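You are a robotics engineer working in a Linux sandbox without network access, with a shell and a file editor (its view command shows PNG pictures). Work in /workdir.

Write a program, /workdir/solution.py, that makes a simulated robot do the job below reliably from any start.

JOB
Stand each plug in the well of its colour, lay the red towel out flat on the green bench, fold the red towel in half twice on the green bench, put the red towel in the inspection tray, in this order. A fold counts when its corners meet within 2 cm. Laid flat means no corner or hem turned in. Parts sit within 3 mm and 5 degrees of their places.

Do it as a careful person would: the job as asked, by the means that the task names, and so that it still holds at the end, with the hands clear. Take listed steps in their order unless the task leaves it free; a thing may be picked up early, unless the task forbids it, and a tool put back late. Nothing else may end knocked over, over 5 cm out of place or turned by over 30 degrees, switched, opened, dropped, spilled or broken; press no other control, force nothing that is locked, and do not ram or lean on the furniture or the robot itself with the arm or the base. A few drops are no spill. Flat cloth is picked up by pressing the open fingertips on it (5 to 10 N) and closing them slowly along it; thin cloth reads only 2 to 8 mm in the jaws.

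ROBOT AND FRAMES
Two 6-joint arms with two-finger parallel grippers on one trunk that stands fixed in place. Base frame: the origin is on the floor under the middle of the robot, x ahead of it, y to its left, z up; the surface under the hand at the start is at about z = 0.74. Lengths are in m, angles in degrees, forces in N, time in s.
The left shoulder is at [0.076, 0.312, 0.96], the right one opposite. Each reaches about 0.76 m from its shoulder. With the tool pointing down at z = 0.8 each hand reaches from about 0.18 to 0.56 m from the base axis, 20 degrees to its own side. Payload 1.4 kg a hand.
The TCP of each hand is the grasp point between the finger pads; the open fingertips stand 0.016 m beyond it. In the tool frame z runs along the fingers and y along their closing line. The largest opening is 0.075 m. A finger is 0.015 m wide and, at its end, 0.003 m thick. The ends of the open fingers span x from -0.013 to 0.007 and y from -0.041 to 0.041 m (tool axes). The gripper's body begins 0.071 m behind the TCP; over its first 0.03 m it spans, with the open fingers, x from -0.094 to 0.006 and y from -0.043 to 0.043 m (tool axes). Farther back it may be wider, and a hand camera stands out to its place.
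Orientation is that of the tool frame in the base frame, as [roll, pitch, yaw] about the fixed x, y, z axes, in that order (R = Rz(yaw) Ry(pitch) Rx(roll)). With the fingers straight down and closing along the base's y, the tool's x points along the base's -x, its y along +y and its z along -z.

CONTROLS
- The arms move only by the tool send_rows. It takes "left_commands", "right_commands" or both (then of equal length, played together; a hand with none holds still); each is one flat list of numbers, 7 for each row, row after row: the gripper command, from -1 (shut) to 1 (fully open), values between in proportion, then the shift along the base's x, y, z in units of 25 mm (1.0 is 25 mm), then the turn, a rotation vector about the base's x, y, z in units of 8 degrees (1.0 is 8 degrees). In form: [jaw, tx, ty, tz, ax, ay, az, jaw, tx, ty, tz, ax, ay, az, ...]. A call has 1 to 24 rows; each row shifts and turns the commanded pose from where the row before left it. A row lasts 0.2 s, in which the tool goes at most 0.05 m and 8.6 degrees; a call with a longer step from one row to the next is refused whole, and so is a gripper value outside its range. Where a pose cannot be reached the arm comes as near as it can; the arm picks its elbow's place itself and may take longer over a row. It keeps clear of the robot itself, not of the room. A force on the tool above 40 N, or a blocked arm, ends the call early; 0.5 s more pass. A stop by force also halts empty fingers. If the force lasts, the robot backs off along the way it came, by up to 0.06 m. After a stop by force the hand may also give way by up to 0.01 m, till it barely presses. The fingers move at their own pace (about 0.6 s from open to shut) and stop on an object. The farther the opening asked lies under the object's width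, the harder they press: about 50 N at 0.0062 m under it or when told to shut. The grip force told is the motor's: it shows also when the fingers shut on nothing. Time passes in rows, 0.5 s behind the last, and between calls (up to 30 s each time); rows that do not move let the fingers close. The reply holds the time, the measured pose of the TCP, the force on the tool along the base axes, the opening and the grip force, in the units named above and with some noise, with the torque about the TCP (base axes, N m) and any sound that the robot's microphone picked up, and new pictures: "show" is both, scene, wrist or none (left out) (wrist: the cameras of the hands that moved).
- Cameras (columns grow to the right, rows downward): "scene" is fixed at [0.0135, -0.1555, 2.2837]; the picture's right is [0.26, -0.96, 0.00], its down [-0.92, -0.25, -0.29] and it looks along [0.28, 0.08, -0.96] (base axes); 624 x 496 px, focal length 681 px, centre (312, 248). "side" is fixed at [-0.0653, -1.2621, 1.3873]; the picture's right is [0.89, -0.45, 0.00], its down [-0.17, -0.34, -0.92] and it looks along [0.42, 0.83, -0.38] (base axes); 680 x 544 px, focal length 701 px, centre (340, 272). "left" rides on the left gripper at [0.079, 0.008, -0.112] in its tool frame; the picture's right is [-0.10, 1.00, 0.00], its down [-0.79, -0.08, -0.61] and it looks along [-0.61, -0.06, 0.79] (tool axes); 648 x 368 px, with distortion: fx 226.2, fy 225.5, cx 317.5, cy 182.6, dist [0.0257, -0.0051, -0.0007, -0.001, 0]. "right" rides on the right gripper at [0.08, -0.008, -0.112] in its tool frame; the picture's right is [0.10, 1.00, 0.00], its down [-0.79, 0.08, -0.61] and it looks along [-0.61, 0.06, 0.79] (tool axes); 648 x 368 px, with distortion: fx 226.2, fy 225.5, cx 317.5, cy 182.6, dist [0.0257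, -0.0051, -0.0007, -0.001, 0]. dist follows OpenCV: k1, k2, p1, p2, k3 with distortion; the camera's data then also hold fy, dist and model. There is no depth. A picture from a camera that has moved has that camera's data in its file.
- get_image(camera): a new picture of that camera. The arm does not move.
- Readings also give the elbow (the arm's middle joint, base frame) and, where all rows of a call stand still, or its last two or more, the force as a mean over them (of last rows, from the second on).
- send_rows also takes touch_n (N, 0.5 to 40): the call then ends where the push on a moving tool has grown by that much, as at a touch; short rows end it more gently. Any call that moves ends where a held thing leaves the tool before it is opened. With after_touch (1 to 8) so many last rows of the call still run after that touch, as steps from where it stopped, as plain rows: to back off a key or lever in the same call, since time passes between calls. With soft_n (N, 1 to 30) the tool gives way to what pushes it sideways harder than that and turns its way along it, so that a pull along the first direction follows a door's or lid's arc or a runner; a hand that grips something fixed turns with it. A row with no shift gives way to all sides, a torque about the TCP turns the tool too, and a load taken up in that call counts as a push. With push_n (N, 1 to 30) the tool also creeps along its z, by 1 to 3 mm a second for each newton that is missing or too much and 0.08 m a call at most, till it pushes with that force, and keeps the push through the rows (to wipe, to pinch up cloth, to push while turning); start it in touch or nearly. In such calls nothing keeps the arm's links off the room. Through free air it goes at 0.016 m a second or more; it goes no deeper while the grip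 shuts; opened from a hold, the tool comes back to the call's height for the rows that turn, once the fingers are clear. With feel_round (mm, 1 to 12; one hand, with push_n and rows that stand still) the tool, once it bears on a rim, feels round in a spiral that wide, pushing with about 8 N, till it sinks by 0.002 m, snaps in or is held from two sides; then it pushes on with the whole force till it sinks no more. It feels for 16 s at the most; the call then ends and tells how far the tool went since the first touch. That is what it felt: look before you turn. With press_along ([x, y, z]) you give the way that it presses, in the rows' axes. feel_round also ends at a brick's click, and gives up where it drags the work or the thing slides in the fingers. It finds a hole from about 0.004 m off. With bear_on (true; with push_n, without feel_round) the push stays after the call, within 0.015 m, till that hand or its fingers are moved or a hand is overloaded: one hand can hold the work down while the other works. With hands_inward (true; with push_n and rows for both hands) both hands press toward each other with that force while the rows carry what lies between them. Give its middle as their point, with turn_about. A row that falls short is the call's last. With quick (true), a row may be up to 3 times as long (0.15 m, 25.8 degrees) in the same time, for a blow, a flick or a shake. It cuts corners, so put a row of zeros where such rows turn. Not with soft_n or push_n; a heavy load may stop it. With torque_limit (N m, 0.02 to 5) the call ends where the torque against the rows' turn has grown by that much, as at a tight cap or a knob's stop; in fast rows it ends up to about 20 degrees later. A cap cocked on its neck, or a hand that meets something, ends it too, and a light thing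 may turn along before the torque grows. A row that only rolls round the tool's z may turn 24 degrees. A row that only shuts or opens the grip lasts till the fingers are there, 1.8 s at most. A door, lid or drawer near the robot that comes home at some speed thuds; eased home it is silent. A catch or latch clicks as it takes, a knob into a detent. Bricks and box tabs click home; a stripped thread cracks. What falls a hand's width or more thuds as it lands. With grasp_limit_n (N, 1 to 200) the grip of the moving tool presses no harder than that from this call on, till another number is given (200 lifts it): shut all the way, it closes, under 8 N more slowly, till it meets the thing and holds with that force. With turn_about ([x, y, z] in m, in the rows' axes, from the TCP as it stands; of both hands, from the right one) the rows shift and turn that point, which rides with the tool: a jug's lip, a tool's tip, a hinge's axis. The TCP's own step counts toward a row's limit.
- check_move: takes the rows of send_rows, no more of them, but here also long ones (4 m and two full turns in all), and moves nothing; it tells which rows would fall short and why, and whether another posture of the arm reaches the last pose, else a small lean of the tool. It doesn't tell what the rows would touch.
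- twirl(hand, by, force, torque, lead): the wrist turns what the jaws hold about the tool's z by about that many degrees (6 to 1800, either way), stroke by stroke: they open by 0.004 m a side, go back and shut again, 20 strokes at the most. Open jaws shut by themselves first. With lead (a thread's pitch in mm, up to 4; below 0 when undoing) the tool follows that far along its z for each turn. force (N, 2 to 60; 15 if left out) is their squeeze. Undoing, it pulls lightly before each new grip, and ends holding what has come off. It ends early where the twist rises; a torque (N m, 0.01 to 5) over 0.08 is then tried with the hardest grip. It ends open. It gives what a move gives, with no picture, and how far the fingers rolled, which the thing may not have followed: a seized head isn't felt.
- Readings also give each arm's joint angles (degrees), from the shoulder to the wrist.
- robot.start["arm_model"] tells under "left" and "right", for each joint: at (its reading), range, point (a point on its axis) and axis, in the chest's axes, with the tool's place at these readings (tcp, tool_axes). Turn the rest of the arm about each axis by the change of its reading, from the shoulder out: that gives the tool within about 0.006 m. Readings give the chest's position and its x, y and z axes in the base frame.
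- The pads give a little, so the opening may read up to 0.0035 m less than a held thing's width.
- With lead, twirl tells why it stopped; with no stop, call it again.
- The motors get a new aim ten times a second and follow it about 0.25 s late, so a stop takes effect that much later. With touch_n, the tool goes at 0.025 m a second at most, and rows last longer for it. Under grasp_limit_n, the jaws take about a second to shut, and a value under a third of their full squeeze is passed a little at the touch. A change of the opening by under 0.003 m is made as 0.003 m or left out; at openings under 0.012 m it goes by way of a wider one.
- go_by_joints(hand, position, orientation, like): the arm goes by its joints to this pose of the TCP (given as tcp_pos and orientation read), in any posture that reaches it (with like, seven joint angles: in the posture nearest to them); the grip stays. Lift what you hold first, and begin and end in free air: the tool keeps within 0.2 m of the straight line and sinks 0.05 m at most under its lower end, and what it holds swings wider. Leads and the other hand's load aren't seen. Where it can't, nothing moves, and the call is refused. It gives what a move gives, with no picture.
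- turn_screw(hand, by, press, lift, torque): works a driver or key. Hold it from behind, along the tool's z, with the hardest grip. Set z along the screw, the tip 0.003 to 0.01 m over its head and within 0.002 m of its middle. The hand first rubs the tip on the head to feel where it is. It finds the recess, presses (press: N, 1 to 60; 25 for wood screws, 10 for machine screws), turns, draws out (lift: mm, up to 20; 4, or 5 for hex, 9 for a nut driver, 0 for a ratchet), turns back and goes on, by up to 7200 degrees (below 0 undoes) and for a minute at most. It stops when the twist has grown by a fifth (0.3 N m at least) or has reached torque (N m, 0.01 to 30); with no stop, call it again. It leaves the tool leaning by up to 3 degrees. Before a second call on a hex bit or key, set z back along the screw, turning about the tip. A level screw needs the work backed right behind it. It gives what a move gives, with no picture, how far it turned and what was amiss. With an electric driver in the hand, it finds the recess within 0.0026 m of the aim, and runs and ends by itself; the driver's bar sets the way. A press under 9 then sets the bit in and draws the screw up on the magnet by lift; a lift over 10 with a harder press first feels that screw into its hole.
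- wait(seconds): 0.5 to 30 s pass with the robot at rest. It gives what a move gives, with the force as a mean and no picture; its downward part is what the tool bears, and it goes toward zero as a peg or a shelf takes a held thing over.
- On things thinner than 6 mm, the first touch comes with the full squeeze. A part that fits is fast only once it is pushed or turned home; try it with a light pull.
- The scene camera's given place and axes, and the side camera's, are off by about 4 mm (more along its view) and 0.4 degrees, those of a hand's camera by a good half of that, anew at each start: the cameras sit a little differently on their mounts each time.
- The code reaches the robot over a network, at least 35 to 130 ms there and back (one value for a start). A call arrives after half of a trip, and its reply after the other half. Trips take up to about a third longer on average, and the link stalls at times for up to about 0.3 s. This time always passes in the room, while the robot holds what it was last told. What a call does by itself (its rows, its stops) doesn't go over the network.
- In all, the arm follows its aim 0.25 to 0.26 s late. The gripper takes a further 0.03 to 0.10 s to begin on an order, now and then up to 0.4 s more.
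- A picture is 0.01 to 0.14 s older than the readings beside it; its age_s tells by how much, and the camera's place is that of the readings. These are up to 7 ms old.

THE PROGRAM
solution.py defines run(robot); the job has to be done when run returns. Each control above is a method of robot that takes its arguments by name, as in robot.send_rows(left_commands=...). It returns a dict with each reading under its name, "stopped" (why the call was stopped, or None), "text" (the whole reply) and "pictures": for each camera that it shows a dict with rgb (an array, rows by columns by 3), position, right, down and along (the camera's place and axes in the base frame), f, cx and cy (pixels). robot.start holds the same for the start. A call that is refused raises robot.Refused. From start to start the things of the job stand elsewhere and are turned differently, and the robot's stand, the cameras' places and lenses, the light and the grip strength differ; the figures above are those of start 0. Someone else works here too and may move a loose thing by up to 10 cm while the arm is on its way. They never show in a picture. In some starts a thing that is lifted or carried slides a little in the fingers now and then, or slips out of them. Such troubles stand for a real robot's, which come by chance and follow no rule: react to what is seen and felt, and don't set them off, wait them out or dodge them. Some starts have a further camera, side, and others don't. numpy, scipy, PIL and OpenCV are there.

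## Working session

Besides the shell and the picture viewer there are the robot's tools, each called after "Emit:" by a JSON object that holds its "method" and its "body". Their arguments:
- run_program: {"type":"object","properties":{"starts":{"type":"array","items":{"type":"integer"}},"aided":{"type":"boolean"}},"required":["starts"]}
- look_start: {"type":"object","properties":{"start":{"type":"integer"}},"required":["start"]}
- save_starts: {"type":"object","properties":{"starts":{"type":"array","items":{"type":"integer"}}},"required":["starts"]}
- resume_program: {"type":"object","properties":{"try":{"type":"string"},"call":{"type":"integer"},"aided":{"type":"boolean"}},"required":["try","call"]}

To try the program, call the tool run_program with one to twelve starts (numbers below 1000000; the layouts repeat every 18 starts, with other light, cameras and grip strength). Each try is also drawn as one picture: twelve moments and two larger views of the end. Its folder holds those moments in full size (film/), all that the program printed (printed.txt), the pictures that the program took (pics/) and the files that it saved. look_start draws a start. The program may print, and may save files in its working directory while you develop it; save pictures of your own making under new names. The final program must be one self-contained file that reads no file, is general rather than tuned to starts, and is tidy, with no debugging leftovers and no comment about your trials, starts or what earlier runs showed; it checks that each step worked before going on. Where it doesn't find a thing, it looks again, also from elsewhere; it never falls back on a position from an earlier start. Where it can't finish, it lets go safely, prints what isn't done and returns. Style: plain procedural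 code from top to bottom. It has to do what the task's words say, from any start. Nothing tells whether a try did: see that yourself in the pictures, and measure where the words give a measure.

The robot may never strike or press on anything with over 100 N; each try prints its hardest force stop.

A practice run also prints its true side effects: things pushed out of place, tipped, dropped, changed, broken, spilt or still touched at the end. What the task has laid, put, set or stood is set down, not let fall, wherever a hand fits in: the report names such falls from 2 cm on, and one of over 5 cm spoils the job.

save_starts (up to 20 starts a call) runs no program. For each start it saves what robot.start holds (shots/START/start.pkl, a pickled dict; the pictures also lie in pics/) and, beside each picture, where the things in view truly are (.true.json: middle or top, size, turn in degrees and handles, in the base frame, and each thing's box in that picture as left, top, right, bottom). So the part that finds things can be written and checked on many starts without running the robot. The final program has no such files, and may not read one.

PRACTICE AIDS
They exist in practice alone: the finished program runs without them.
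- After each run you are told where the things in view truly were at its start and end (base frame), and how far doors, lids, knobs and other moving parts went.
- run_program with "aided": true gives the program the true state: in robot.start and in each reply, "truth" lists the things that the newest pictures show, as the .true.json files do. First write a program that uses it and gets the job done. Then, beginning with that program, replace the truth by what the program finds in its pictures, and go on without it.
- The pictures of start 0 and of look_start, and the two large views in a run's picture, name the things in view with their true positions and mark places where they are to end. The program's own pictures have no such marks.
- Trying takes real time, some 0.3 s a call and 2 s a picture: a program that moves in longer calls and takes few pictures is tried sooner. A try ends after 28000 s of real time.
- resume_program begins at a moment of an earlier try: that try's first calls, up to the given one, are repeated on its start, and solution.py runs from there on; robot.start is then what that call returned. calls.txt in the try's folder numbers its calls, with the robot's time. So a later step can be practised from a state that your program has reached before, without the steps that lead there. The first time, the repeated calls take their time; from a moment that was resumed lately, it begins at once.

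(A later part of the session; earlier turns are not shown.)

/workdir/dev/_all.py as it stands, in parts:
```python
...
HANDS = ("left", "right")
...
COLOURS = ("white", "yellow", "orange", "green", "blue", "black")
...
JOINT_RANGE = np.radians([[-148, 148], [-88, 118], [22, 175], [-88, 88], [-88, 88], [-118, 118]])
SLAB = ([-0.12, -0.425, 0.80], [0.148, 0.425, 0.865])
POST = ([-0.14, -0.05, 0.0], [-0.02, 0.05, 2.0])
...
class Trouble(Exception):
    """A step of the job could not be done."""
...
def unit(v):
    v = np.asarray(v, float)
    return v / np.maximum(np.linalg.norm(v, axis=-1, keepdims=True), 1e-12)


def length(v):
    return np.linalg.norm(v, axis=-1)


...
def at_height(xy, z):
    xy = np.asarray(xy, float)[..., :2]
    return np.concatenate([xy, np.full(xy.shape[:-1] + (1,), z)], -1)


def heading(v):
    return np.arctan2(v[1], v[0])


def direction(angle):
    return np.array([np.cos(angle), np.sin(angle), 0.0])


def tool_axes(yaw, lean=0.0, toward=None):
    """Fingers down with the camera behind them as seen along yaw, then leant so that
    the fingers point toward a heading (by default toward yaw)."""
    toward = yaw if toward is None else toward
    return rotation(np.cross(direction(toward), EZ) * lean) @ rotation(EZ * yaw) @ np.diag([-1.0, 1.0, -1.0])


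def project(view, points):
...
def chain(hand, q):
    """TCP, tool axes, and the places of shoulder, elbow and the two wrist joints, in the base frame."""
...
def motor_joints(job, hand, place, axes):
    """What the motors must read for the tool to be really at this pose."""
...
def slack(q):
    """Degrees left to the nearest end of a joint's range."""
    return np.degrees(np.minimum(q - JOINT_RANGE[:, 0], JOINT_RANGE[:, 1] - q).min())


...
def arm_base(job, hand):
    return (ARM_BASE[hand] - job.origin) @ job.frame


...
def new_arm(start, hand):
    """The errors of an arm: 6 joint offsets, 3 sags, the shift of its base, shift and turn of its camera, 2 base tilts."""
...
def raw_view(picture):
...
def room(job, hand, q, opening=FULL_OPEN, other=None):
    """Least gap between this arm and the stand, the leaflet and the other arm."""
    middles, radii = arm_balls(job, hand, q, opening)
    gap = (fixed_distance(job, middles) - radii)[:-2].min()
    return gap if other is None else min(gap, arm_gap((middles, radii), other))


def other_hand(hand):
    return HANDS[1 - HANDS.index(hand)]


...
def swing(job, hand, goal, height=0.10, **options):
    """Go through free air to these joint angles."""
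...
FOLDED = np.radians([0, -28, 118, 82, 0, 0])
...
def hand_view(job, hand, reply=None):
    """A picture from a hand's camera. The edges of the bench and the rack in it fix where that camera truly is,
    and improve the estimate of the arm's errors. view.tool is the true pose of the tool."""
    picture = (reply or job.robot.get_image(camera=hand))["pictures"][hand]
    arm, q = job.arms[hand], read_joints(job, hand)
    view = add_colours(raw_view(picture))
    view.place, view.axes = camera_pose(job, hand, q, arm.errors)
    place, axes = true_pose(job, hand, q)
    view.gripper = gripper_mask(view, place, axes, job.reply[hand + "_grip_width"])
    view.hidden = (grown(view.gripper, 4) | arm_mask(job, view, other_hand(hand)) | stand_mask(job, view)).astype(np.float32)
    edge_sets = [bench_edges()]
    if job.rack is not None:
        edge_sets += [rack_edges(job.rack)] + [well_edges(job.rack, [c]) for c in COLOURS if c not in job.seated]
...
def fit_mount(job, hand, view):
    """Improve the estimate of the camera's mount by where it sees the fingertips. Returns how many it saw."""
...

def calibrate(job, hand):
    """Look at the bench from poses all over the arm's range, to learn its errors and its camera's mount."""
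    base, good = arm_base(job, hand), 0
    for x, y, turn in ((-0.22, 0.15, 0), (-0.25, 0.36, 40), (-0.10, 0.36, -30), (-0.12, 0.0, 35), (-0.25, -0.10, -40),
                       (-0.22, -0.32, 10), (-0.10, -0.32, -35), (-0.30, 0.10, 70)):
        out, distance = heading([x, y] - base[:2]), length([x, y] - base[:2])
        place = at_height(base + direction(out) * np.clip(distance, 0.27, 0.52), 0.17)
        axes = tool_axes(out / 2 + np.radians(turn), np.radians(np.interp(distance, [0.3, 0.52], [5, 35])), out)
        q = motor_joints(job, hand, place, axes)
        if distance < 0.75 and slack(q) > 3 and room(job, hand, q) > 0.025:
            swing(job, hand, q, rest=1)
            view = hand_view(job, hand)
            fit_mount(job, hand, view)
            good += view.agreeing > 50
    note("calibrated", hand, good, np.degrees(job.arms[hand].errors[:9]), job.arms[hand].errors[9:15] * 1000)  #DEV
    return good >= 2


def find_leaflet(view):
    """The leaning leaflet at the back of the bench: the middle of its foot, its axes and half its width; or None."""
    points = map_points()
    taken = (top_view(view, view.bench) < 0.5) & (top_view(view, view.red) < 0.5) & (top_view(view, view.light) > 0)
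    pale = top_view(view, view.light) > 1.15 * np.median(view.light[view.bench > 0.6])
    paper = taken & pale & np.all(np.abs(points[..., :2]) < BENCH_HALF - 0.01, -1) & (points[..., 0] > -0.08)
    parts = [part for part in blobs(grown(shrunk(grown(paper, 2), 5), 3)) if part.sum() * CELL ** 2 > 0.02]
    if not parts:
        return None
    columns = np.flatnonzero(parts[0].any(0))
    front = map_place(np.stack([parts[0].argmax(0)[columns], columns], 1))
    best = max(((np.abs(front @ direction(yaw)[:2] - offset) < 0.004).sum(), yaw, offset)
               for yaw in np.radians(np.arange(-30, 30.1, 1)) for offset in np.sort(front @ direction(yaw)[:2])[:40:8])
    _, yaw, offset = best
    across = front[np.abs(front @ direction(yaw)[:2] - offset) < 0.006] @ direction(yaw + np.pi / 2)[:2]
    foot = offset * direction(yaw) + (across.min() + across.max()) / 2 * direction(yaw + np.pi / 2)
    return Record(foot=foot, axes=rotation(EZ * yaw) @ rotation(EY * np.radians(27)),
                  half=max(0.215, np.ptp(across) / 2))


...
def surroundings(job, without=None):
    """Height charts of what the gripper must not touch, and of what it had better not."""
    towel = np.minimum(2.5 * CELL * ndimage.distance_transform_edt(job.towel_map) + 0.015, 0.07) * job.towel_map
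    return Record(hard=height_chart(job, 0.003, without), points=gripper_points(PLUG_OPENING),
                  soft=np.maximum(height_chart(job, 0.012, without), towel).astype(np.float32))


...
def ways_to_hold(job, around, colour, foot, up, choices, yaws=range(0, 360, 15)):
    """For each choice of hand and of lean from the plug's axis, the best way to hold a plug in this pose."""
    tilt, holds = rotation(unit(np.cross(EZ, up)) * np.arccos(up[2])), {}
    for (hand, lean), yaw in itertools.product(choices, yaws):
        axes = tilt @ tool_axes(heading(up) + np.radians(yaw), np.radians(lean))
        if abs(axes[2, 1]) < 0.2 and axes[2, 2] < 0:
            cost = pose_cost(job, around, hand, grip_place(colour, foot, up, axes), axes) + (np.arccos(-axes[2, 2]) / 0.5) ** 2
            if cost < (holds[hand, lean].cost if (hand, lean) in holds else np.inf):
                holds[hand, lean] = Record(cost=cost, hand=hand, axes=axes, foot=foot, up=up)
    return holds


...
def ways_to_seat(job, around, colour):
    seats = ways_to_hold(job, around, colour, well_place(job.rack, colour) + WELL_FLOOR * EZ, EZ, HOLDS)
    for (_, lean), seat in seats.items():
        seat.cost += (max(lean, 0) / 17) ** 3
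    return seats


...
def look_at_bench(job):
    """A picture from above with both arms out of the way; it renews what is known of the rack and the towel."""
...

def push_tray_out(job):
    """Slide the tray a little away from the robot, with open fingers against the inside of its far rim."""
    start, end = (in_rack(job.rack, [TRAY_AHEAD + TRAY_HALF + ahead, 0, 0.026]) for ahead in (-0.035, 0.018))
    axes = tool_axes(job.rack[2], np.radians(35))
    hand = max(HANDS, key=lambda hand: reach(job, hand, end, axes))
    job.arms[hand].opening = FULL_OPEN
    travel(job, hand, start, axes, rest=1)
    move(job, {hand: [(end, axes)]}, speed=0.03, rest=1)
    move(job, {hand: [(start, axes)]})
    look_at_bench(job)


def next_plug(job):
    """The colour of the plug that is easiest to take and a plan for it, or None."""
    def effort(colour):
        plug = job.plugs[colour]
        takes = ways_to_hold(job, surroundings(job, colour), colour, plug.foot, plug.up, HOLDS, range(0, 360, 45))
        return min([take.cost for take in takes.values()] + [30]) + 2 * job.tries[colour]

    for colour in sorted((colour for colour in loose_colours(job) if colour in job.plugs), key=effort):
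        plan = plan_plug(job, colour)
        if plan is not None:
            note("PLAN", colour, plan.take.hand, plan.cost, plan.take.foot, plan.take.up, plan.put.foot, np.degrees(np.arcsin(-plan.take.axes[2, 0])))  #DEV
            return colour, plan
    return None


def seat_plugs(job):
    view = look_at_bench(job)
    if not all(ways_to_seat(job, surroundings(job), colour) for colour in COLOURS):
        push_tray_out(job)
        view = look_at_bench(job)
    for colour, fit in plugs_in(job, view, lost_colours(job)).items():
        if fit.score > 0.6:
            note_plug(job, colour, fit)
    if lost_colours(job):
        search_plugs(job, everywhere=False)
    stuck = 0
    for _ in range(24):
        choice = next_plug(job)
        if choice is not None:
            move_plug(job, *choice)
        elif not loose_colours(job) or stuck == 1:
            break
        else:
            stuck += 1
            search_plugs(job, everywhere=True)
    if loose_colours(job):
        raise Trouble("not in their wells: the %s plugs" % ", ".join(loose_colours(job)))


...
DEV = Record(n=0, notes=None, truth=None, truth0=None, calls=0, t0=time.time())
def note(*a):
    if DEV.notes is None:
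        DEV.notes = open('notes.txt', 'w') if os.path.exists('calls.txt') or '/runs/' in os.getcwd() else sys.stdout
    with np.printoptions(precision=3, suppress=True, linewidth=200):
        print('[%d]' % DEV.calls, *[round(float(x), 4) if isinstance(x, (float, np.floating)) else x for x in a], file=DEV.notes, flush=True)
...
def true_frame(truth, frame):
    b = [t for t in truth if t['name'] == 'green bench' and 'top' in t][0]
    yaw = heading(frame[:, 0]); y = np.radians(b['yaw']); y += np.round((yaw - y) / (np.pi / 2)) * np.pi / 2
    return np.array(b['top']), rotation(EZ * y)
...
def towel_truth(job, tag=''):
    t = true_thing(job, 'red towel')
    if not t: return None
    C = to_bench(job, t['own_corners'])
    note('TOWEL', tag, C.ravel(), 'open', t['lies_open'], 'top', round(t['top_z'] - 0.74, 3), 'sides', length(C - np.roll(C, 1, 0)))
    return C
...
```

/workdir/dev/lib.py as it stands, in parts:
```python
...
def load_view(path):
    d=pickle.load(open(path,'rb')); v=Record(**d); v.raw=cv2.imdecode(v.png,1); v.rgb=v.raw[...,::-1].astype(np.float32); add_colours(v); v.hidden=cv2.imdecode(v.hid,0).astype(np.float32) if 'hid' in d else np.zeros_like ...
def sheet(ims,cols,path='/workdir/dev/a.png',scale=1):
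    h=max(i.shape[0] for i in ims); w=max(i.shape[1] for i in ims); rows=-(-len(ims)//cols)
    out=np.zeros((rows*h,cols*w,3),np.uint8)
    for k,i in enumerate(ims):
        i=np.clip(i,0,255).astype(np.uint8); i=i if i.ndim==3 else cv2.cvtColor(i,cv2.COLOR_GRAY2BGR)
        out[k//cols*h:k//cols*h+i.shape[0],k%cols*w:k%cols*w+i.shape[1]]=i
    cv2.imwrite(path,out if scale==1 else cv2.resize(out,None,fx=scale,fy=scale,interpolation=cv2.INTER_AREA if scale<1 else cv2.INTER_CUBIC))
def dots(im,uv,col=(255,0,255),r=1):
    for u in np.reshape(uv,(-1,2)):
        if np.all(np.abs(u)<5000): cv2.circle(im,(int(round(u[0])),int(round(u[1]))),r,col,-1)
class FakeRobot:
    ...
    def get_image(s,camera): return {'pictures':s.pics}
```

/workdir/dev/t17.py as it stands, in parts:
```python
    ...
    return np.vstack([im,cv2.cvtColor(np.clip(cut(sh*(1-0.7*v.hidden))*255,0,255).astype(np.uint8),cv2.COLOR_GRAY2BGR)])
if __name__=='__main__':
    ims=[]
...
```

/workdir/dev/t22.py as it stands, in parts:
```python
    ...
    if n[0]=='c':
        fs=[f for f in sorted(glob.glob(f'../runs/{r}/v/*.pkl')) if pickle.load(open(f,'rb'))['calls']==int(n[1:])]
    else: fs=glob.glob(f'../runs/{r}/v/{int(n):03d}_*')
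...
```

View /workdir/dev/a.png

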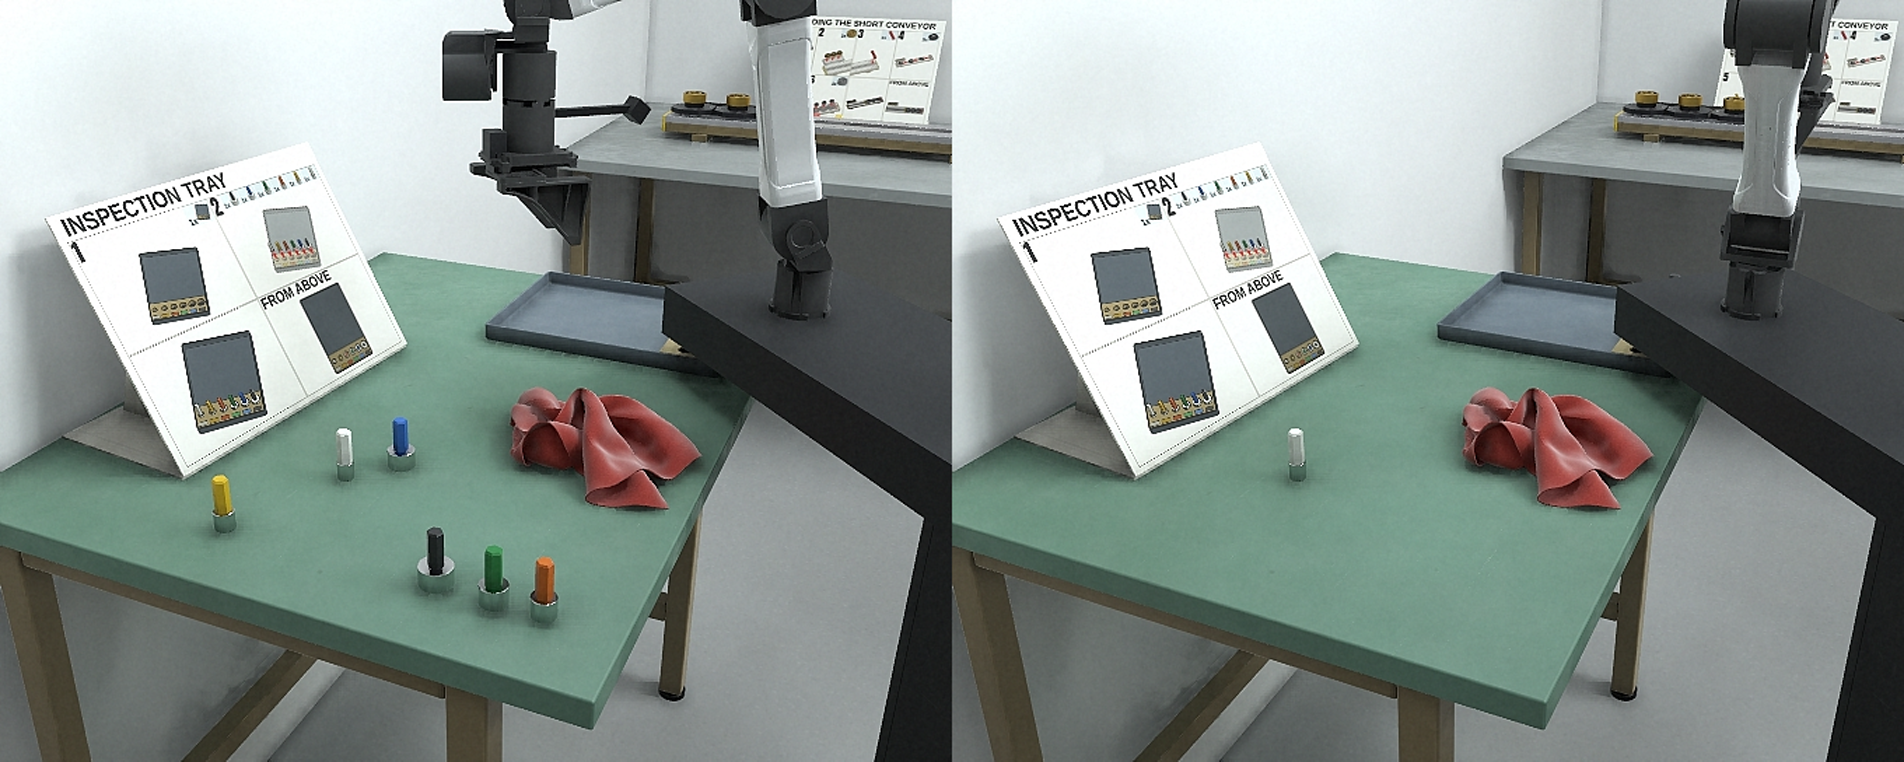

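```bash
cd /workdir; python3 - <<'E'
import re
p='src/50_calibrate.py'; s=open(p).read()
s=s.replace('''    picture = (reply or job.robot.get_image(camera=hand))["pictures"][hand]
    arm, q''','''    job.reply = reply or job.robot.get_image(camera=hand)
    picture = job.reply["pictures"][hand]
    arm, q''')
old=s[s.index('def calibrate(job, hand):'):s.index('def find_leaflet')]
new='''def fit_arm(job, hand, replies):
    """Fit an arm's errors to some pictures. The first fit can go astray, so each picture in turn is tried as the first.
    Returns how many pictures agree."""
    arm, fits = job.arms[hand], []
    usual = arm.errors, arm.doubt
    for first in range(len(replies)):
        (arm.errors, arm.doubt), agreeing = usual, []
        for reply in replies[first:] + replies[:first]:
            view = hand_view(job, hand, reply)
            fit_mount(job, hand, view)
            agreeing.append(view.agreeing)
        fits.append(Record(total=sum(agreeing), good=np.sum(np.array(agreeing) > 35), errors=arm.errors, doubt=arm.doubt))
        note("calibrated", hand, agreeing, np.degrees(arm.errors[:9]), arm.errors[9:15] * 1000)  #DEV
        if fits[-1].good >= max(3, 0.7 * len(replies)):
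            break
    best = max(fits, key=lambda fit: fit.total)
    arm.errors, arm.doubt, job.reply = best.errors, best.doubt, replies[-1]
    return best.good


def calibrate(job, hand):
    """Look at the bench from poses all over the arm's range, to learn its errors and its camera's mount."""
    base, replies = arm_base(job, hand), []
    for x, y, turn in ((-0.22, 0.15, 0), (-0.25, 0.36, 40), (-0.10, 0.36, -30), (-0.12, 0.0, 35), (-0.25, -0.10, -40),
                       (-0.22, -0.32, 10), (-0.10, -0.32, -35), (-0.30, 0.10, 70)):
        out, distance = heading([x, y] - base[:2]), length([x, y] - base[:2])
        place = at_height(base + direction(out) * np.clip(distance, 0.27, 0.52), 0.17)
        axes = tool_axes(out / 2 + np.radians(turn), np.radians(np.interp(distance, [0.3, 0.52], [5, 35])), out)
        q = motor_joints(job, hand, place, axes)
        if distance < 0.75 and slack(q) > 3 and room(job, hand, q) > 0.025:
            swing(job, hand, q, rest=1)
            replies.append(job.robot.get_image(camera=hand))
    if not replies or fit_arm(job, hand, replies) < 2:
        raise Trouble("the %s hand's camera could not be matched to the bench" % hand)


'''
s=s.replace(old,new); open(p,'w').write(s)
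p='src/00_head.py'; s=open(p).read()
s=s.replace('SLAB = ([-0.12, -0.425, 0.80], [0.148, 0.425, 0.865])','SLAB = ([-0.10, -0.43, 0.797], [0.16, 0.43, 0.86])'); open(p,'w').write(s)
p='src/60_plugs.py'; s=open(p).read()
s=s.replace('np.arccos(-axes[2, 2]) / 0.5','np.arccos(min(-axes[2, 2], 1)) / 0.5').replace('np.arccos(up[2])), {}','np.arccos(min(up[2], 1))), {}'); open(p,'w').write(s)
p='src/62_plug_moves.py'; s=open(p).read()
old=s[s.index('def push_tray_out'):s.index('def next_plug')]
s=s.replace(old,'')
s=s.replace('''    if not all(ways_to_seat(job, surroundings(job), colour) for colour in COLOURS):
        push_tray_out(job)
        view = look_at_bench(job)
''','')
open(p,'w').write(s)
E
cat > dev/t28.py <<'E'
from lib import *
import _all
def run_cal(r):
    job=Record(**pickle.load(open(f'../runs/{r}/state_cal.pkl','rb'))[0]); n=int(r.split('start')[1])%18
    st=pickle.load(open(f'../shots/{n}/start.pkl','rb'))
    fs=sorted(glob.glob(f'../runs/{r}/pics/*_left.json')+glob.glob(f'../runs/{r}/pics/*_right.json'))[2:]
    ncal=len([f for f in glob.glob(f'../runs/{r}/v/*t.pkl') if pickle.load(open(f,'rb'))['calls']<=pickle.load(open(f'../runs/{r}/state_cal.pkl','rb'))[1]])
    for h in HANDS:
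        old=job.arms[h]; arm=new_arm(st,h); arm.mount_place,arm.mount_axes=old.mount_place,old.mount_axes; job.arms[h]=arm; reps=[]
        for f in fs[:ncal]:
            if h not in f: continue
            p=json.load(open(f)); p['rgb']=cv2.imread(f[:-4]+'png')[...,::-1]; v=raw_view(p)
            ax=v.axes@arm.mount_axes.T; u,_,vt=np.linalg.svd(ax); ax=u@vt; pl=v.place-ax@arm.mount_place
            from scipy.spatial.transform import Rotation as Ro
            o=other_hand(h); op,oa,_=chain(o,np.r_[np.radians(75)*(1 if o=='left' else -1),FOLDED[1:]])
            reps.append({'pictures':{h:p},h+'_tcp_pos':pl,h+'_orientation':Ro.from_matrix(ax).as_euler('xyz',degrees=True),h+'_grip_width':0.0749,o+'_grip_width':0.0749,o+'_tcp_pos':op,o+'_orientation':Ro.from_matrix(oa).as_euler('xyz',degrees=True)})
        t=time.time(); print(r,h,fit_arm(job,h,reps),round(time.time()-t,1))
_n=_all.note
_all.note=lambda *a:(_n(*a) if a[0]=='calibrated' else None)
for r in sys.argv[1:]: run_cal(r)
E
cd dev; python3 t28.py 008_start5 008_start15 008_start0 2>&1 | cut -c1-220
```

```text
[0] calibrated left [216, 36, 84, 45, 191, 60] [-0.498  0.007 -0.185  0.569 -1.551 -0.77   0.157  0.553  0.534] [ 1.885 -3.496 -4.264  1.911  0.894  0.473]
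008_start5 left 6 0.5
[0] calibrated right [29, 0, 0, 0, 0, 0, 0, 0] [ 0.081  0.074 -0.229 -3.061  6.258 -3.758  0.227  0.348  0.501] [-10.298  19.525  -1.108  -0.848  -0.065   3.767]
[0] calibrated right [67, 38, 47, 130, 157, 46, 55, 57] [ 0.855  0.323 -0.018  1.719  0.96   2.891  0.259  0.676  0.557] [ 8.516 -7.303 -0.824 -0.741  0.044  3.834]
008_start5 right 8 2.8
[0] calibrated left [77, 53, 62, 22, 33] [ 0.157  0.244 -0.128 -0.685  0.6   -1.811  0.248  0.364  0.49 ] [ 1.399  4.715 -1.269  2.696 -0.465 -1.627]
[0] calibrated left [96, 35, 0, 21, 28] [ 0.288 -0.286 -0.166 -2.468  4.349 -1.389 -0.133  0.007  0.49 ] [-7.862 16.968  7.057  2.438 -0.908 -1.999]
[0] calibrated left [58, 0, 0, 0, 0] [-0.083 -0.168 -0.317 -5.217 -0.093  0.724  0.157  0.421  0.49 ] [-22.905   5.434  -2.391   2.44   -0.474  -1.907]
[0] calibrated left [33, 31, 19, 0, 33] [-0.473 -0.12  -0.335 -5.611 -0.113 -1.469  0.208  0.658  0.502] [-29.334  10.398  -3.141   2.45   -0.582  -1.926]
[0] calibrated left [59, 75, 55, 63, 0] [ 0.35   0.318 -0.208 -0.657  0.295 -1.289  0.256  0.193  0.479] [ 3.89  -3.834 -2.094  2.56  -0.562 -1.747]
008_start15 left 4 2.5
[0] calibrated right [35, 57, 49, 42, 105, 151, 72, 53] [-0.232 -0.006  0.077 -0.155 -1.804  3.585  0.343  0.459  0.58 ] [ 6.527 -2.543  1.048 -3.448  2.162  0.578]
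008_start15 right 7 0.6
[0] calibrated left [207, 50, 57, 44, 188, 207, 0] [-0.062  0.185 -0.133  1.585 -1.556  0.698  0.142  0.814  0.494] [-0.64  -0.727 -0.763 -0.128 -1.435  0.678]
008_start0 left 6 0.6
[0] calibrated right [60, 77, 67, 59, 234, 198, 47, 76] [ 0.433  0.467 -0.058  2.872  0.095 -1.468  0.347  0.849  0.524] [ 9.651  2.191 -0.961  2.2   -1.622  1.121]
008_start0 right 8 0.6
```

```bash
cd /workdir; for s in 0 14 5; do echo == $s; sed -n '/CHECKPOINT plugs/,$p' runs/008_start$s/notes.txt | grep -v "view\|tip " | cut -c1-200; done; python3 - <<'E'
import cv2,glob,numpy as np
ims=[]
for s in (0,14,15):
    f=sorted(glob.glob(f'/workdir/runs/008_start{s}/pics/*side.png'))[1:]; print(f and [x[-12:] for x in f])
E
```

```text
== 0
[294] CHECKPOINT plugs call 294 clock 492.8
[295] TOWEL start [-0.157  0.135  0.001 -0.084  0.051  0.019 -0.239  0.154  0.011 -0.253  0.245  0.001] open 0.23 top 0.064 sides [0.146 0.113 0.186 0.093]
[296] HOLD left 0.5555 [-0.098  0.068  0.   ] -0.0 -0.1 0.4
[303] on cloth left [-0.1    0.071  0.019] F [0.5, 0.2, 3.6] w 0.0503 0.1  [-0.438  1.315  2.885]
[304] pressed left [-0.1    0.071  0.018] F [3.4, -3.3, 8.9] w 0.0503 0.0  [-0.528  1.412  1.899]
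[305] pinched left [-0.102  0.072  0.017] F [-1.5, 1.3, 7.9] w 0.0043 9.7  [-2.379  2.503  1.402]
[306] raised left [-0.101  0.071  0.022] F [3.5, -3.1, -0.9] w 0.0023 50.3  [-1.236  1.403  6.314]
[308] hanging left [-0.206 -0.089  0.449] F [-1.4, 1.5, -2.6] w 0.0023 49.8 
[309] TOWEL hang [-0.221 -0.13   0.237 -0.207 -0.098  0.485 -0.295 -0.09   0.158 -0.212 -0.027  0.041] open 0.1 top 0.485 sides [0.222 0.25  0.339 0.157]
[311] laid left [-0.201  0.4    0.031] F [1.4, 0.0, 0.9] w 0.0023 50.3 
[316] TOWEL lay0 [-0.135  0.27   0.002 -0.228  0.491  0.024 -0.236  0.154  0.01  -0.222  0.148  0.001] open 0.33 top 0.042 sides [0.15  0.241 0.337 0.018]
[319] CHECKPOINT lay0 call 319 clock 549.1
[319] HOLD left 0.2994 [-0.222  0.17   0.   ] -0.0 -0.1 0.4
[324] on cloth left [-0.222  0.171  0.019] F [-1.1, 0.5, 8.4] w 0.0499 0.0  [ 0.332 -0.73   2.746]
[325] pressed left [-0.222  0.172  0.019] F [1.4, -0.4, 10.5] w 0.0499 0.1  [ 0.436 -0.436  2.564]
[326] pinched left [-0.225  0.175  0.019] F [-0.7, -1.2, 9.8] w 0.0031 12.3  [-2.395  2.541  2.803]
[327] raised left [-0.222  0.172  0.027] F [0.4, -1.0, -1.9] w 0.0031 11.0  [ 0.106  0.395 11.455]
[329] hanging left [-0.207 -0.087  0.444] F [0.6, -2.5, 1.3] w 0.0031 11.4 
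[330] TOWEL hang [-0.215 -0.139  0.116 -0.25  -0.038  0.124 -0.212 -0.115  0.442 -0.23  -0.128  0.298] open 0.11 top 0.455 sides [0.183 0.107 0.329 0.146]
[332] laid left [-0.201  0.398  0.036] F [0.4, -0.7, 1.3] w 0.0031 10.8 
[337] TOWEL lay1 [-0.29   0.152  0.006 -0.302  0.241  0.001 -0.214  0.378  0.028 -0.1    0.33   0.008] open 0.28 top 0.052 sides [0.26  0.09  0.165 0.125]
[340] CHECKPOINT lay1 call 340 clock 596.3
[340] HOLD left 1.0402 [-0.282  0.25   0.   ] -15.0 -0.1 0.4
[347] on cloth left [-0.287  0.247  0.021] F [-1.1, 0.3, 3.1] w 0.0499 0.1  [ 0.088 -0.424  3.17 ]
[348] pressed left [-0.289  0.246  0.02 ] F [0.9, 1.3, 8.5] w 0.0499 0.0  [-2.359 -2.059  2.07 ]
[349] pinched left [-0.295  0.244  0.021] F [2.6, 0.0, 9.3] w 0.0035 8.2  [-8.165 -3.843  2.638]
[350] raised left [-0.288  0.247  0.026] F [0.7, 0.5, -0.1] w 0.002 50.2  [-1.09  -1.093  8.177]
[352] hanging left [-0.207 -0.086  0.449] F [-0.9, 2.6, -2.9] w 0.002 50.3 
[353] TOWEL hang [-0.18  -0.16   0.399 -0.193 -0.111  0.399 -0.236 -0.111  0.179 -0.115 -0.038  0.245] open 0.11 top 0.463 sides [0.207 0.051 0.224 0.156]
[355] laid left [-0.2    0.396  0.033] F [-3.0, -1.0, 1.4] w 0.002 49.9 
[360] TOWEL lay2 [-0.211  0.32   0.02  -0.179  0.368  0.003 -0.255  0.231  0.001 -0.111  0.302  0.001] open 0.24 top 0.052 sides [0.103 0.06  0.157 0.161]
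[363] CHECKPOINT lay2 call 363 clock 642.9
== 14
[271] CHECKPOINT plugs call 271 clock 436.8
[272] TOWEL start [-0.206  0.077  0.001 -0.117  0.03   0.021 -0.306  0.095  0.001 -0.283  0.166  0.001] open 0.23 top 0.074 sides [0.118 0.103 0.201 0.075]
[273] HOLD left 0.1339 [-0.134  0.044  0.   ] -0.0 -0.1 0.4
[280] on cloth left [-0.136  0.045  0.02 ] F [-0.3, 0.7, 2.8] w 0.0498 0.1  [-0.074  0.131  3.554]
[281] pressed left [-0.136  0.045  0.018] F [-1.0, 1.2, 8.7] w 0.0498 0.0  [-0.162  0.051  2.163]
[282] pinched left [-0.14   0.046  0.018] F [2.9, -1.7, 9.2] w 0.0036 6.2  [-4.128  0.477  2.376]
[283] raised left [-0.137  0.045  0.024] F [1.2, -0.8, -1.0] w 0.0017 58.4  [-1.891 -0.429  8.278]
[285] hanging left [-0.206 -0.093  0.454] F [-1.1, 0.5, 0.1] w 0.0017 59.8 
[286] TOWEL hang [-0.157 -0.128  0.143 -0.195 -0.102  0.482 -0.219 -0.107  0.165 -0.196  0.013  0.006] open 0.14 top 0.482 sides [0.2   0.342 0.318 0.201]
[288] laid left [-0.201  0.4    0.032] F [-0.4, -0.4, 0.6] w 0.0017 59.0 
[292] TOWEL lay0 [-0.162  0.117  0.015 -0.176  0.415  0.028 -0.255  0.16   0.002 -0.209  0.013  0.001] open 0.37 top 0.045 sides [0.115 0.299 0.268 0.154]
[295] CHECKPOINT lay0 call 295 clock 486.8
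[295] HOLD left 0.3665 [-0.207  0.035  0.   ] -0.0 -0.1 0.4
[302] on cloth left [-0.207  0.037  0.02 ] F [-1.2, 0.7, 1.0] w 0.0505 0.1  [-0.086  0.466  4.269]
[303] pressed left [-0.207  0.038  0.018] F [-1.6, -1.3, 9.5] w 0.0495 0.1  [0.145 1.285 2.191]
[304] pinched left [-0.208  0.04   0.018] F [-0.1, -0.4, 11.6] w 0.002 59.6  [-0.537  3.392  1.806]
[305] raised left [-0.206  0.039  0.026] F [0.6, -1.5, -1.8] w 0.002 59.3  [0.62  1.751 9.637]
[307] hanging left [-0.209 -0.093  0.453] F [-0.8, 1.0, -2.7] w 0.002 59.1 
[308] TOWEL hang [-0.162 -0.157  0.131 -0.256 -0.027  0.001 -0.166 -0.078  0.126 -0.215 -0.105  0.456] open 0.14 top 0.456 sides [0.333 0.206 0.162 0.335]
[310] laid left [-0.2    0.398  0.032] F [-1.8, -2.2, 0.8] w 0.002 58.9 
[314] TOWEL lay1 [-0.097  0.134  0.001 -0.282  0.069  0.001 -0.185  0.143  0.01  -0.201  0.407  0.04 ] open 0.41 top 0.04 sides [0.295 0.196 0.122 0.266]
[317] CHECKPOINT lay1 call 317 clock 533.0
[317] HOLD left 0.4109 [-0.277  0.09   0.   ] -0.0 -0.1 0.4
[324] on cloth left [-0.278  0.087  0.02 ] F [-1.0, 1.4, 7.2] w 0.0502 0.0  [-1.028 -1.039  3.924]
[325] pressed left [-0.278  0.087  0.02 ] F [-2.5, 2.4, 11.8] w 0.0502 0.0  [-0.906 -1.341  3.639]
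[326] STOP stopped in row 9 (left hand): the held thing left the tool; the commanded pose is now the measured one
[326] pinched left [-0.272  0.083  0.02 ] F [-0.9, 0.2, 2.4] w 0.0026 3.3 stopped in row 9 [ 5.093 -5.078  4.272]
[327] raised left [-0.274  0.084  0.031] F [0.6, 0.1, -2.4] w 0.0017 59.3  [ 2.986 -4.837 14.936]
[329] hanging left [-0.209 -0.091  0.451] F [-1.4, 0.6, -1.7] w 0.002 59.3 
[330] TOWEL hang [-0.162 -0.083  0.118 -0.255 -0.138  0.339 -0.147 -0.116  0.254 -0.251 -0.064  0.102] open 0.12 top 0.45 sides [0.092 0.246 0.139 0.191]
[332] laid left [-0.2    0.398  0.035] F [-1.0, -2.3, -0.1] w 0.0017 58.8 
[336] TOWEL lay2 [-0.174  0.154  0.001 -0.254  0.298  0.03  -0.121  0.267  0.001 -0.26   0.162  0.001] open 0.33 top 0.049 sides [0.086 0.167 0.14  0.174]
[339] CHECKPOINT lay2 call 339 clock 580.6
== 5
[458] CHECKPOINT plugs call 458 clock 1027.0
[459] TOWEL start [-0.114  0.085  0.001 -0.075 -0.02   0.016 -0.2    0.151  0.001 -0.127  0.209  0.001] open 0.21 top 0.069 sides [0.125 0.113 0.212 0.093]
[460] HOLD right 0.5922 [-0.08   0.001  0.   ] -0.0 0.42 -0.08
[466] STOP stopped in row 4 (right hand): the force on the tool changed by as much as was asked; the commanded pose now l
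[466] on cloth right [-0.08   0.005  0.034] F [3.2, -1.3, 2.8] w 0.05 0.0 stopped in row 4 [ 0.347  1.161 18.045]
[467] pressed right [-0.08   0.004  0.033] F [-0.7, -2.2, 8.1] w 0.0498 0.0  [ 0.249  0.949 16.644]
[468] pinched right [-0.073  0.007  0.032] F [3.8, -2.3, 9.7] w 0.0017 57.4  [ 7.692  3.42  15.684]
[469] raised right [-0.075  0.006  0.034] F [1.1, 0.2, -0.7] w 0.0017 56.6  [ 5.002  2.213 18.032]
[471] hanging right [-0.211  0.406  0.449] F [-2.3, -2.6, -3.0] w 0.0015 56.9 
[472] TOWEL hang [-0.162  0.36   0.108 -0.207  0.381  0.421 -0.237  0.402  0.109 -0.192  0.31   0.001] open 0.14 top 0.431 sides [0.122 0.317 0.314 0.149]
[474] laid right [-0.199 -0.079  0.032] F [-1.5, 0.6, 3.5] w 0.0015 57.0 
[478] TOWEL lay0 [-0.139  0.197  0.001 -0.199 -0.097  0.008 -0.106  0.196  0.022 -0.18   0.27   0.001] open 0.41 top 0.043 sides [0.084 0.3   0.308 0.107]
[481] CHECKPOINT lay0 call 481 clock 1078.2
[481] HOLD left 0.7989 [-0.181  0.248  0.   ] -0.0 -0.1 0.4
[488] on cloth left [-0.181  0.245  0.019] F [-2.5, 1.1, 2.3] w 0.0503 0.2  [ 0.496 -0.699  3.215]
[489] pressed left [-0.182  0.246  0.018] F [-1.2, 2.2, 8.6] w 0.0503 0.1  [-0.181 -0.601  1.901]
[490] pinched left [-0.185  0.244  0.018] F [-1.5, 1.5, 10.7] w 0.0019 56.8  [-2.782 -2.299  1.734]
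[491] raised left [-0.183  0.246  0.023] F [1.9, -0.3, -0.5] w 0.0019 57.1  [-0.958 -0.513  6.582]
[493] hanging left [-0.207 -0.086  0.447] F [-2.4, 3.0, -2.6] w 0.0019 56.5 
[494] TOWEL hang [-0.171 -0.095  0.306 -0.249 -0.142  0.114 -0.212 -0.158  0.098 -0.19  -0.078  0.264] open 0.11 top 0.446 sides [0.049 0.213 0.043 0.186]
[496] laid left [-0.198  0.399  0.032] F [1.6, -1.2, 0.2] w 0.0019 56.7 
[500] TOWEL lay1 [-0.185  0.297  0.001 -0.229  0.075  0.002 -0.175  0.048  0.01  -0.136  0.251  0.001] open 0.32 top 0.048 sides [0.067 0.226 0.061 0.207]
[503] CHECKPOINT lay1 call 503 clock 1126.7
[503] HOLD right 0.9941 [-0.219  0.094  0.   ] -0.0 0.42 -0.08
[510] STOP stopped in row 3 (right hand): the force on the tool changed by as much as was asked; the commanded pose now l
[510] on cloth right [-0.22   0.093  0.043] F [0.8, 0.2, 1.7] w 0.0503 0.0 stopped in row 3 [-0.225 -0.268 27.044]
[511] pressed right [-0.22   0.093  0.041] F [-0.2, 0.2, 8.9] w 0.0502 0.1  [ 0.    -0.175 25.445]
[512] pinched right [-0.22   0.092  0.038] F [1.8, 0.0, 8.5] w 0.0 44.1  [ 0.454 -1.099 21.955]
[513] raised right [-0.22   0.092  0.043] F [3.1, 0.8, -1.4] w 0.0 43.7  [ 0.451 -1.283 27.053]
[517] TOWEL lay2 [-0.185  0.297  0.001 -0.235  0.077  0.001 -0.185  0.053  0.01  -0.135  0.251  0.001] open 0.32 top 0.045 sides [0.068 0.226 0.056 0.204]
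[520] CHECKPOINT lay2 call 520 clock 1159.4
['337_side.png', '351_side.png', '359_side.png', '373_side.png', '381_side.png', '397_side.png', '405_side.png']
['314_side.png', '328_side.png', '335_side.png', '351_side.png', '358_side.png', '374_side.png', '381_side.png']
['280_side.png', '291_side.png', '298_side.png', '316_side.png', '334_side.png']
```

```bash
cd /workdir; python3 - <<'E'
import cv2,glob,numpy as np
rows=[]
for s in (0,14):
    f=sorted(glob.glob(f'/workdir/runs/008_start{s}/pics/*side.png'))[1:]
    ims=[cv2.resize(cv2.imread(x),(476,381),interpolation=cv2.INTER_AREA) for x in f]; ims+=[ims[0]*0]*(8-len(ims))
    rows+=[np.hstack(ims[:4]),np.hstack(ims[4:8])]
cv2.imwrite('dev/a.png',np.vstack(rows))
E
```

```text
(no output)
```

View /workdir/dev/a.png

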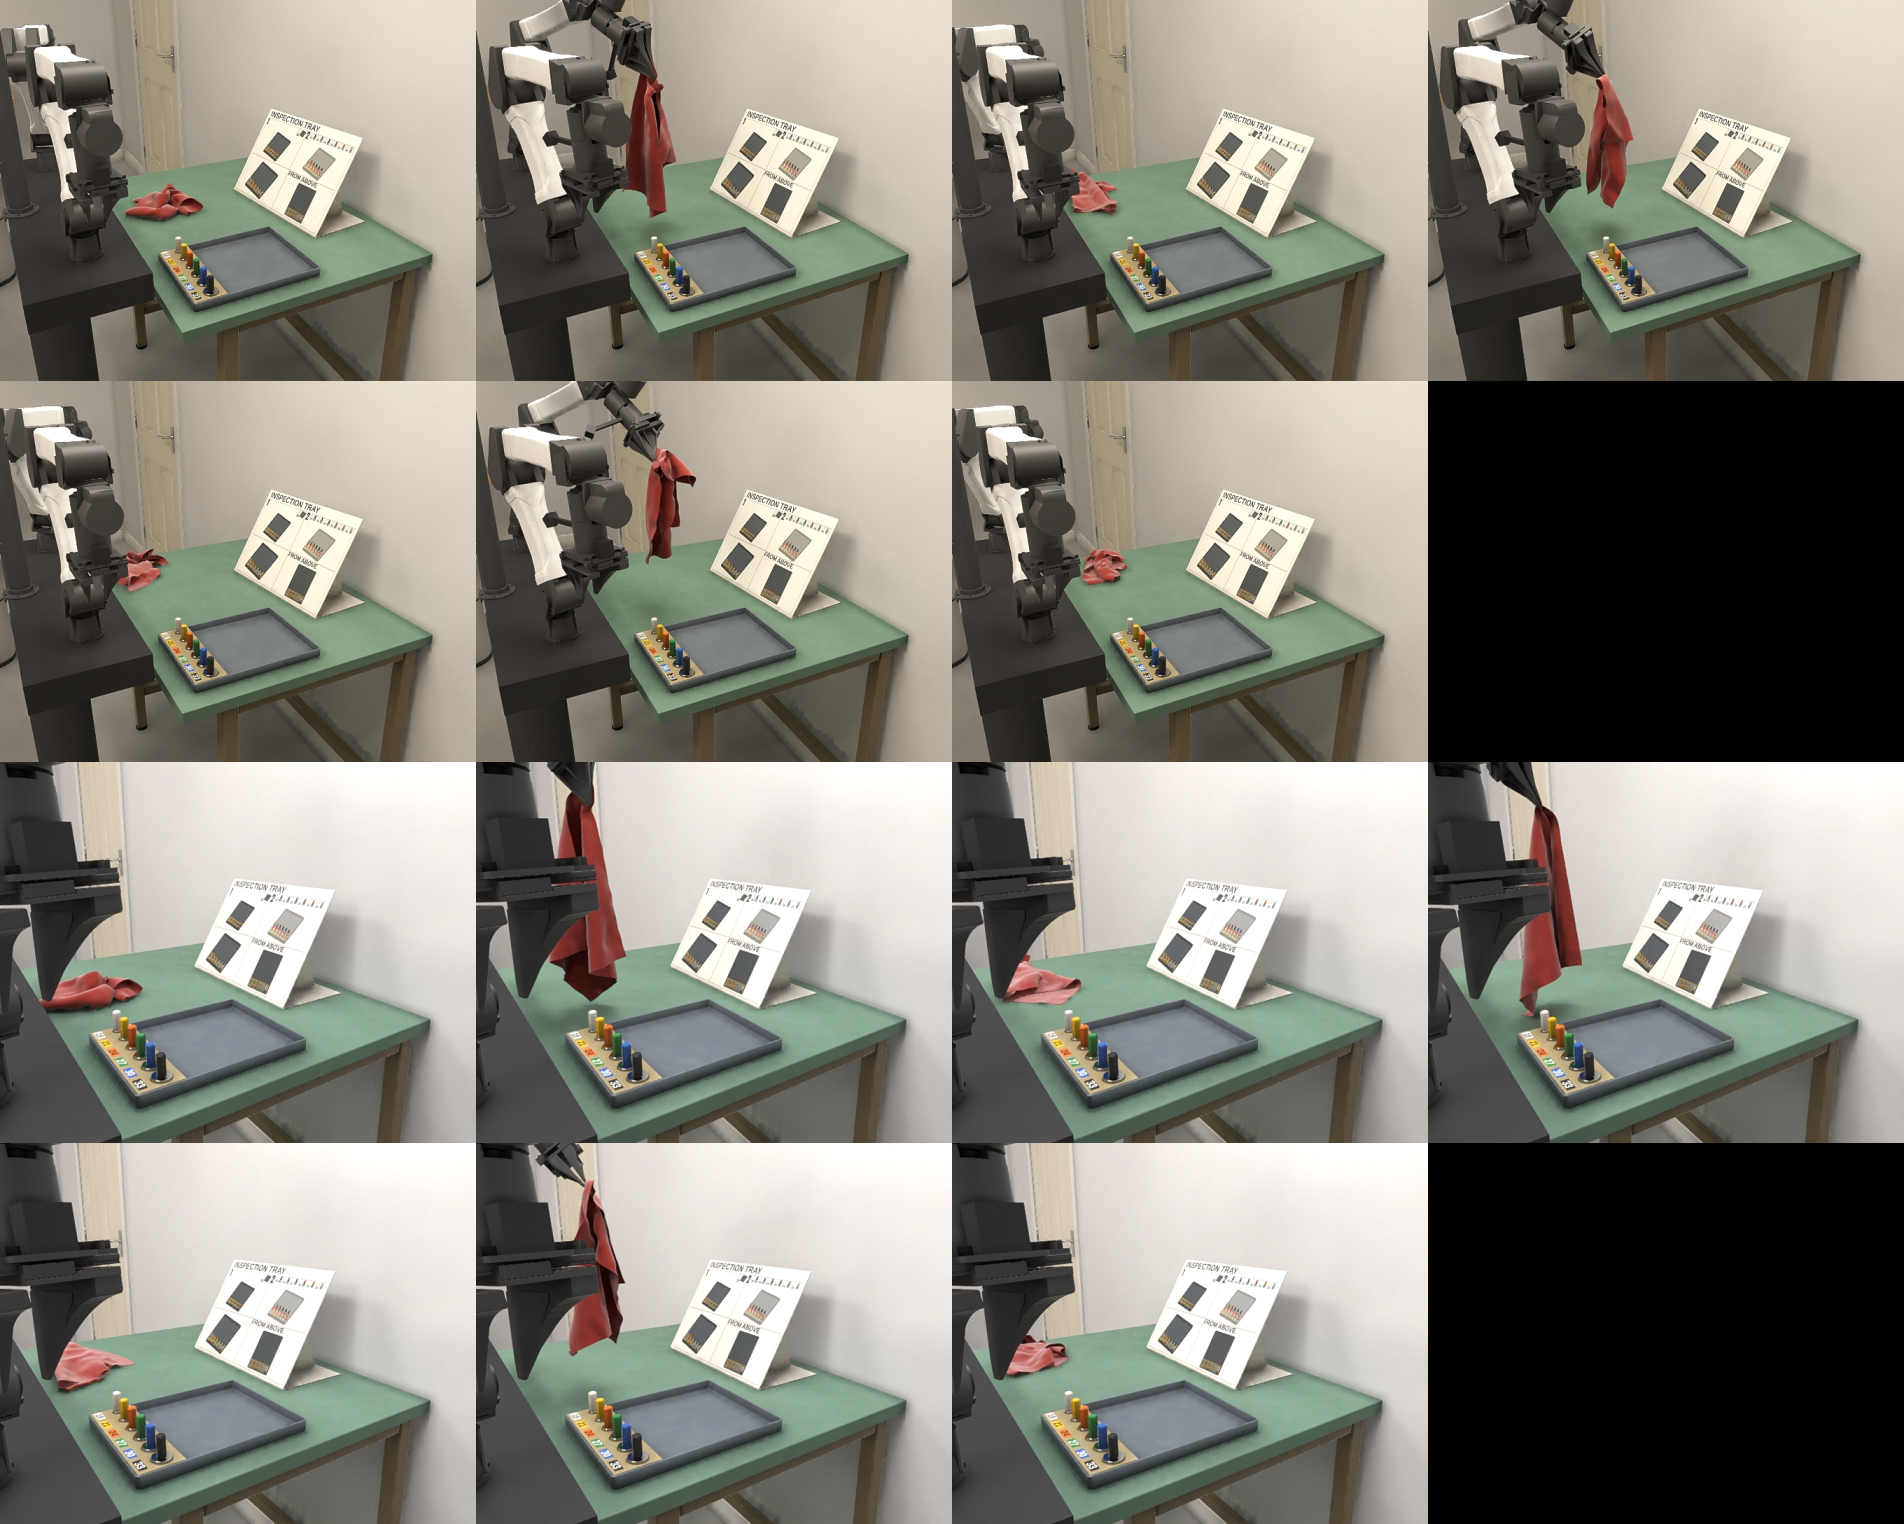

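```bash
cd /workdir/dev; cat > t29.py <<'E'
from lib import *
def ortho(v,cell=0.001,z=0.005,x=(-0.40,0.10),y=(-0.20,0.52)):
    X,Y=np.meshgrid(np.arange(x[1],x[0],-cell),np.arange(y[1],y[0],-cell),indexing='ij'); P=np.stack([X,Y,X*0+z],-1)
    pix=project(v,P).astype(np.float32); pix[unit(P-v.place)@v.axes[:,2]<0.3]=-10
    im=cv2.remap(v.raw,pix,None,cv2.INTER_CUBIC)
    def to(p): p=np.asarray(p); return np.stack([(y[1]-p[...,1])/cell,(x[1]-p[...,0])/cell],-1)
    return im,to
def true_corners(v):
    t=[t for t in v.truth or [] if t['name']=='red towel']
    if not t: return None
    o,F=true_frame(v.truth0,v.frame); return (np.array(t[0]['own_corners'])-o)@F
if __name__=='__main__':
  ims=[]
  for r in sys.argv[1:]:
    c0=pickle.load(open(f'../runs/{r}/state_plugs.pkl','rb'))[1]
    for f in sorted(glob.glob(f'../runs/{r}/v/*.pkl')):
        if pickle.load(open(f,'rb'))['calls']<=c0+2: continue
        v=load_view(f); C=true_corners(v)
        if v.name=='scene': im,to=ortho(v,0.00115); uv=to(C) if C is not None else []
        else: im=v.raw.copy(); uv=project(v,C) if C is not None else []
        for k,u in enumerate(uv): cv2.putText(im,str(k),tuple(np.int32(u).tolist()),0,0.5,(0,255,255),1); dots(im,u,(0,255,255),2)
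        ims.append(im)
  sheet(ims[0::2][:3]+ims[1::2][:3]+ims[6::2][:3]+ims[7::2][:3],3)
E
python3 t29.py 008_start14 008_start0
```

```text
(no output)
```

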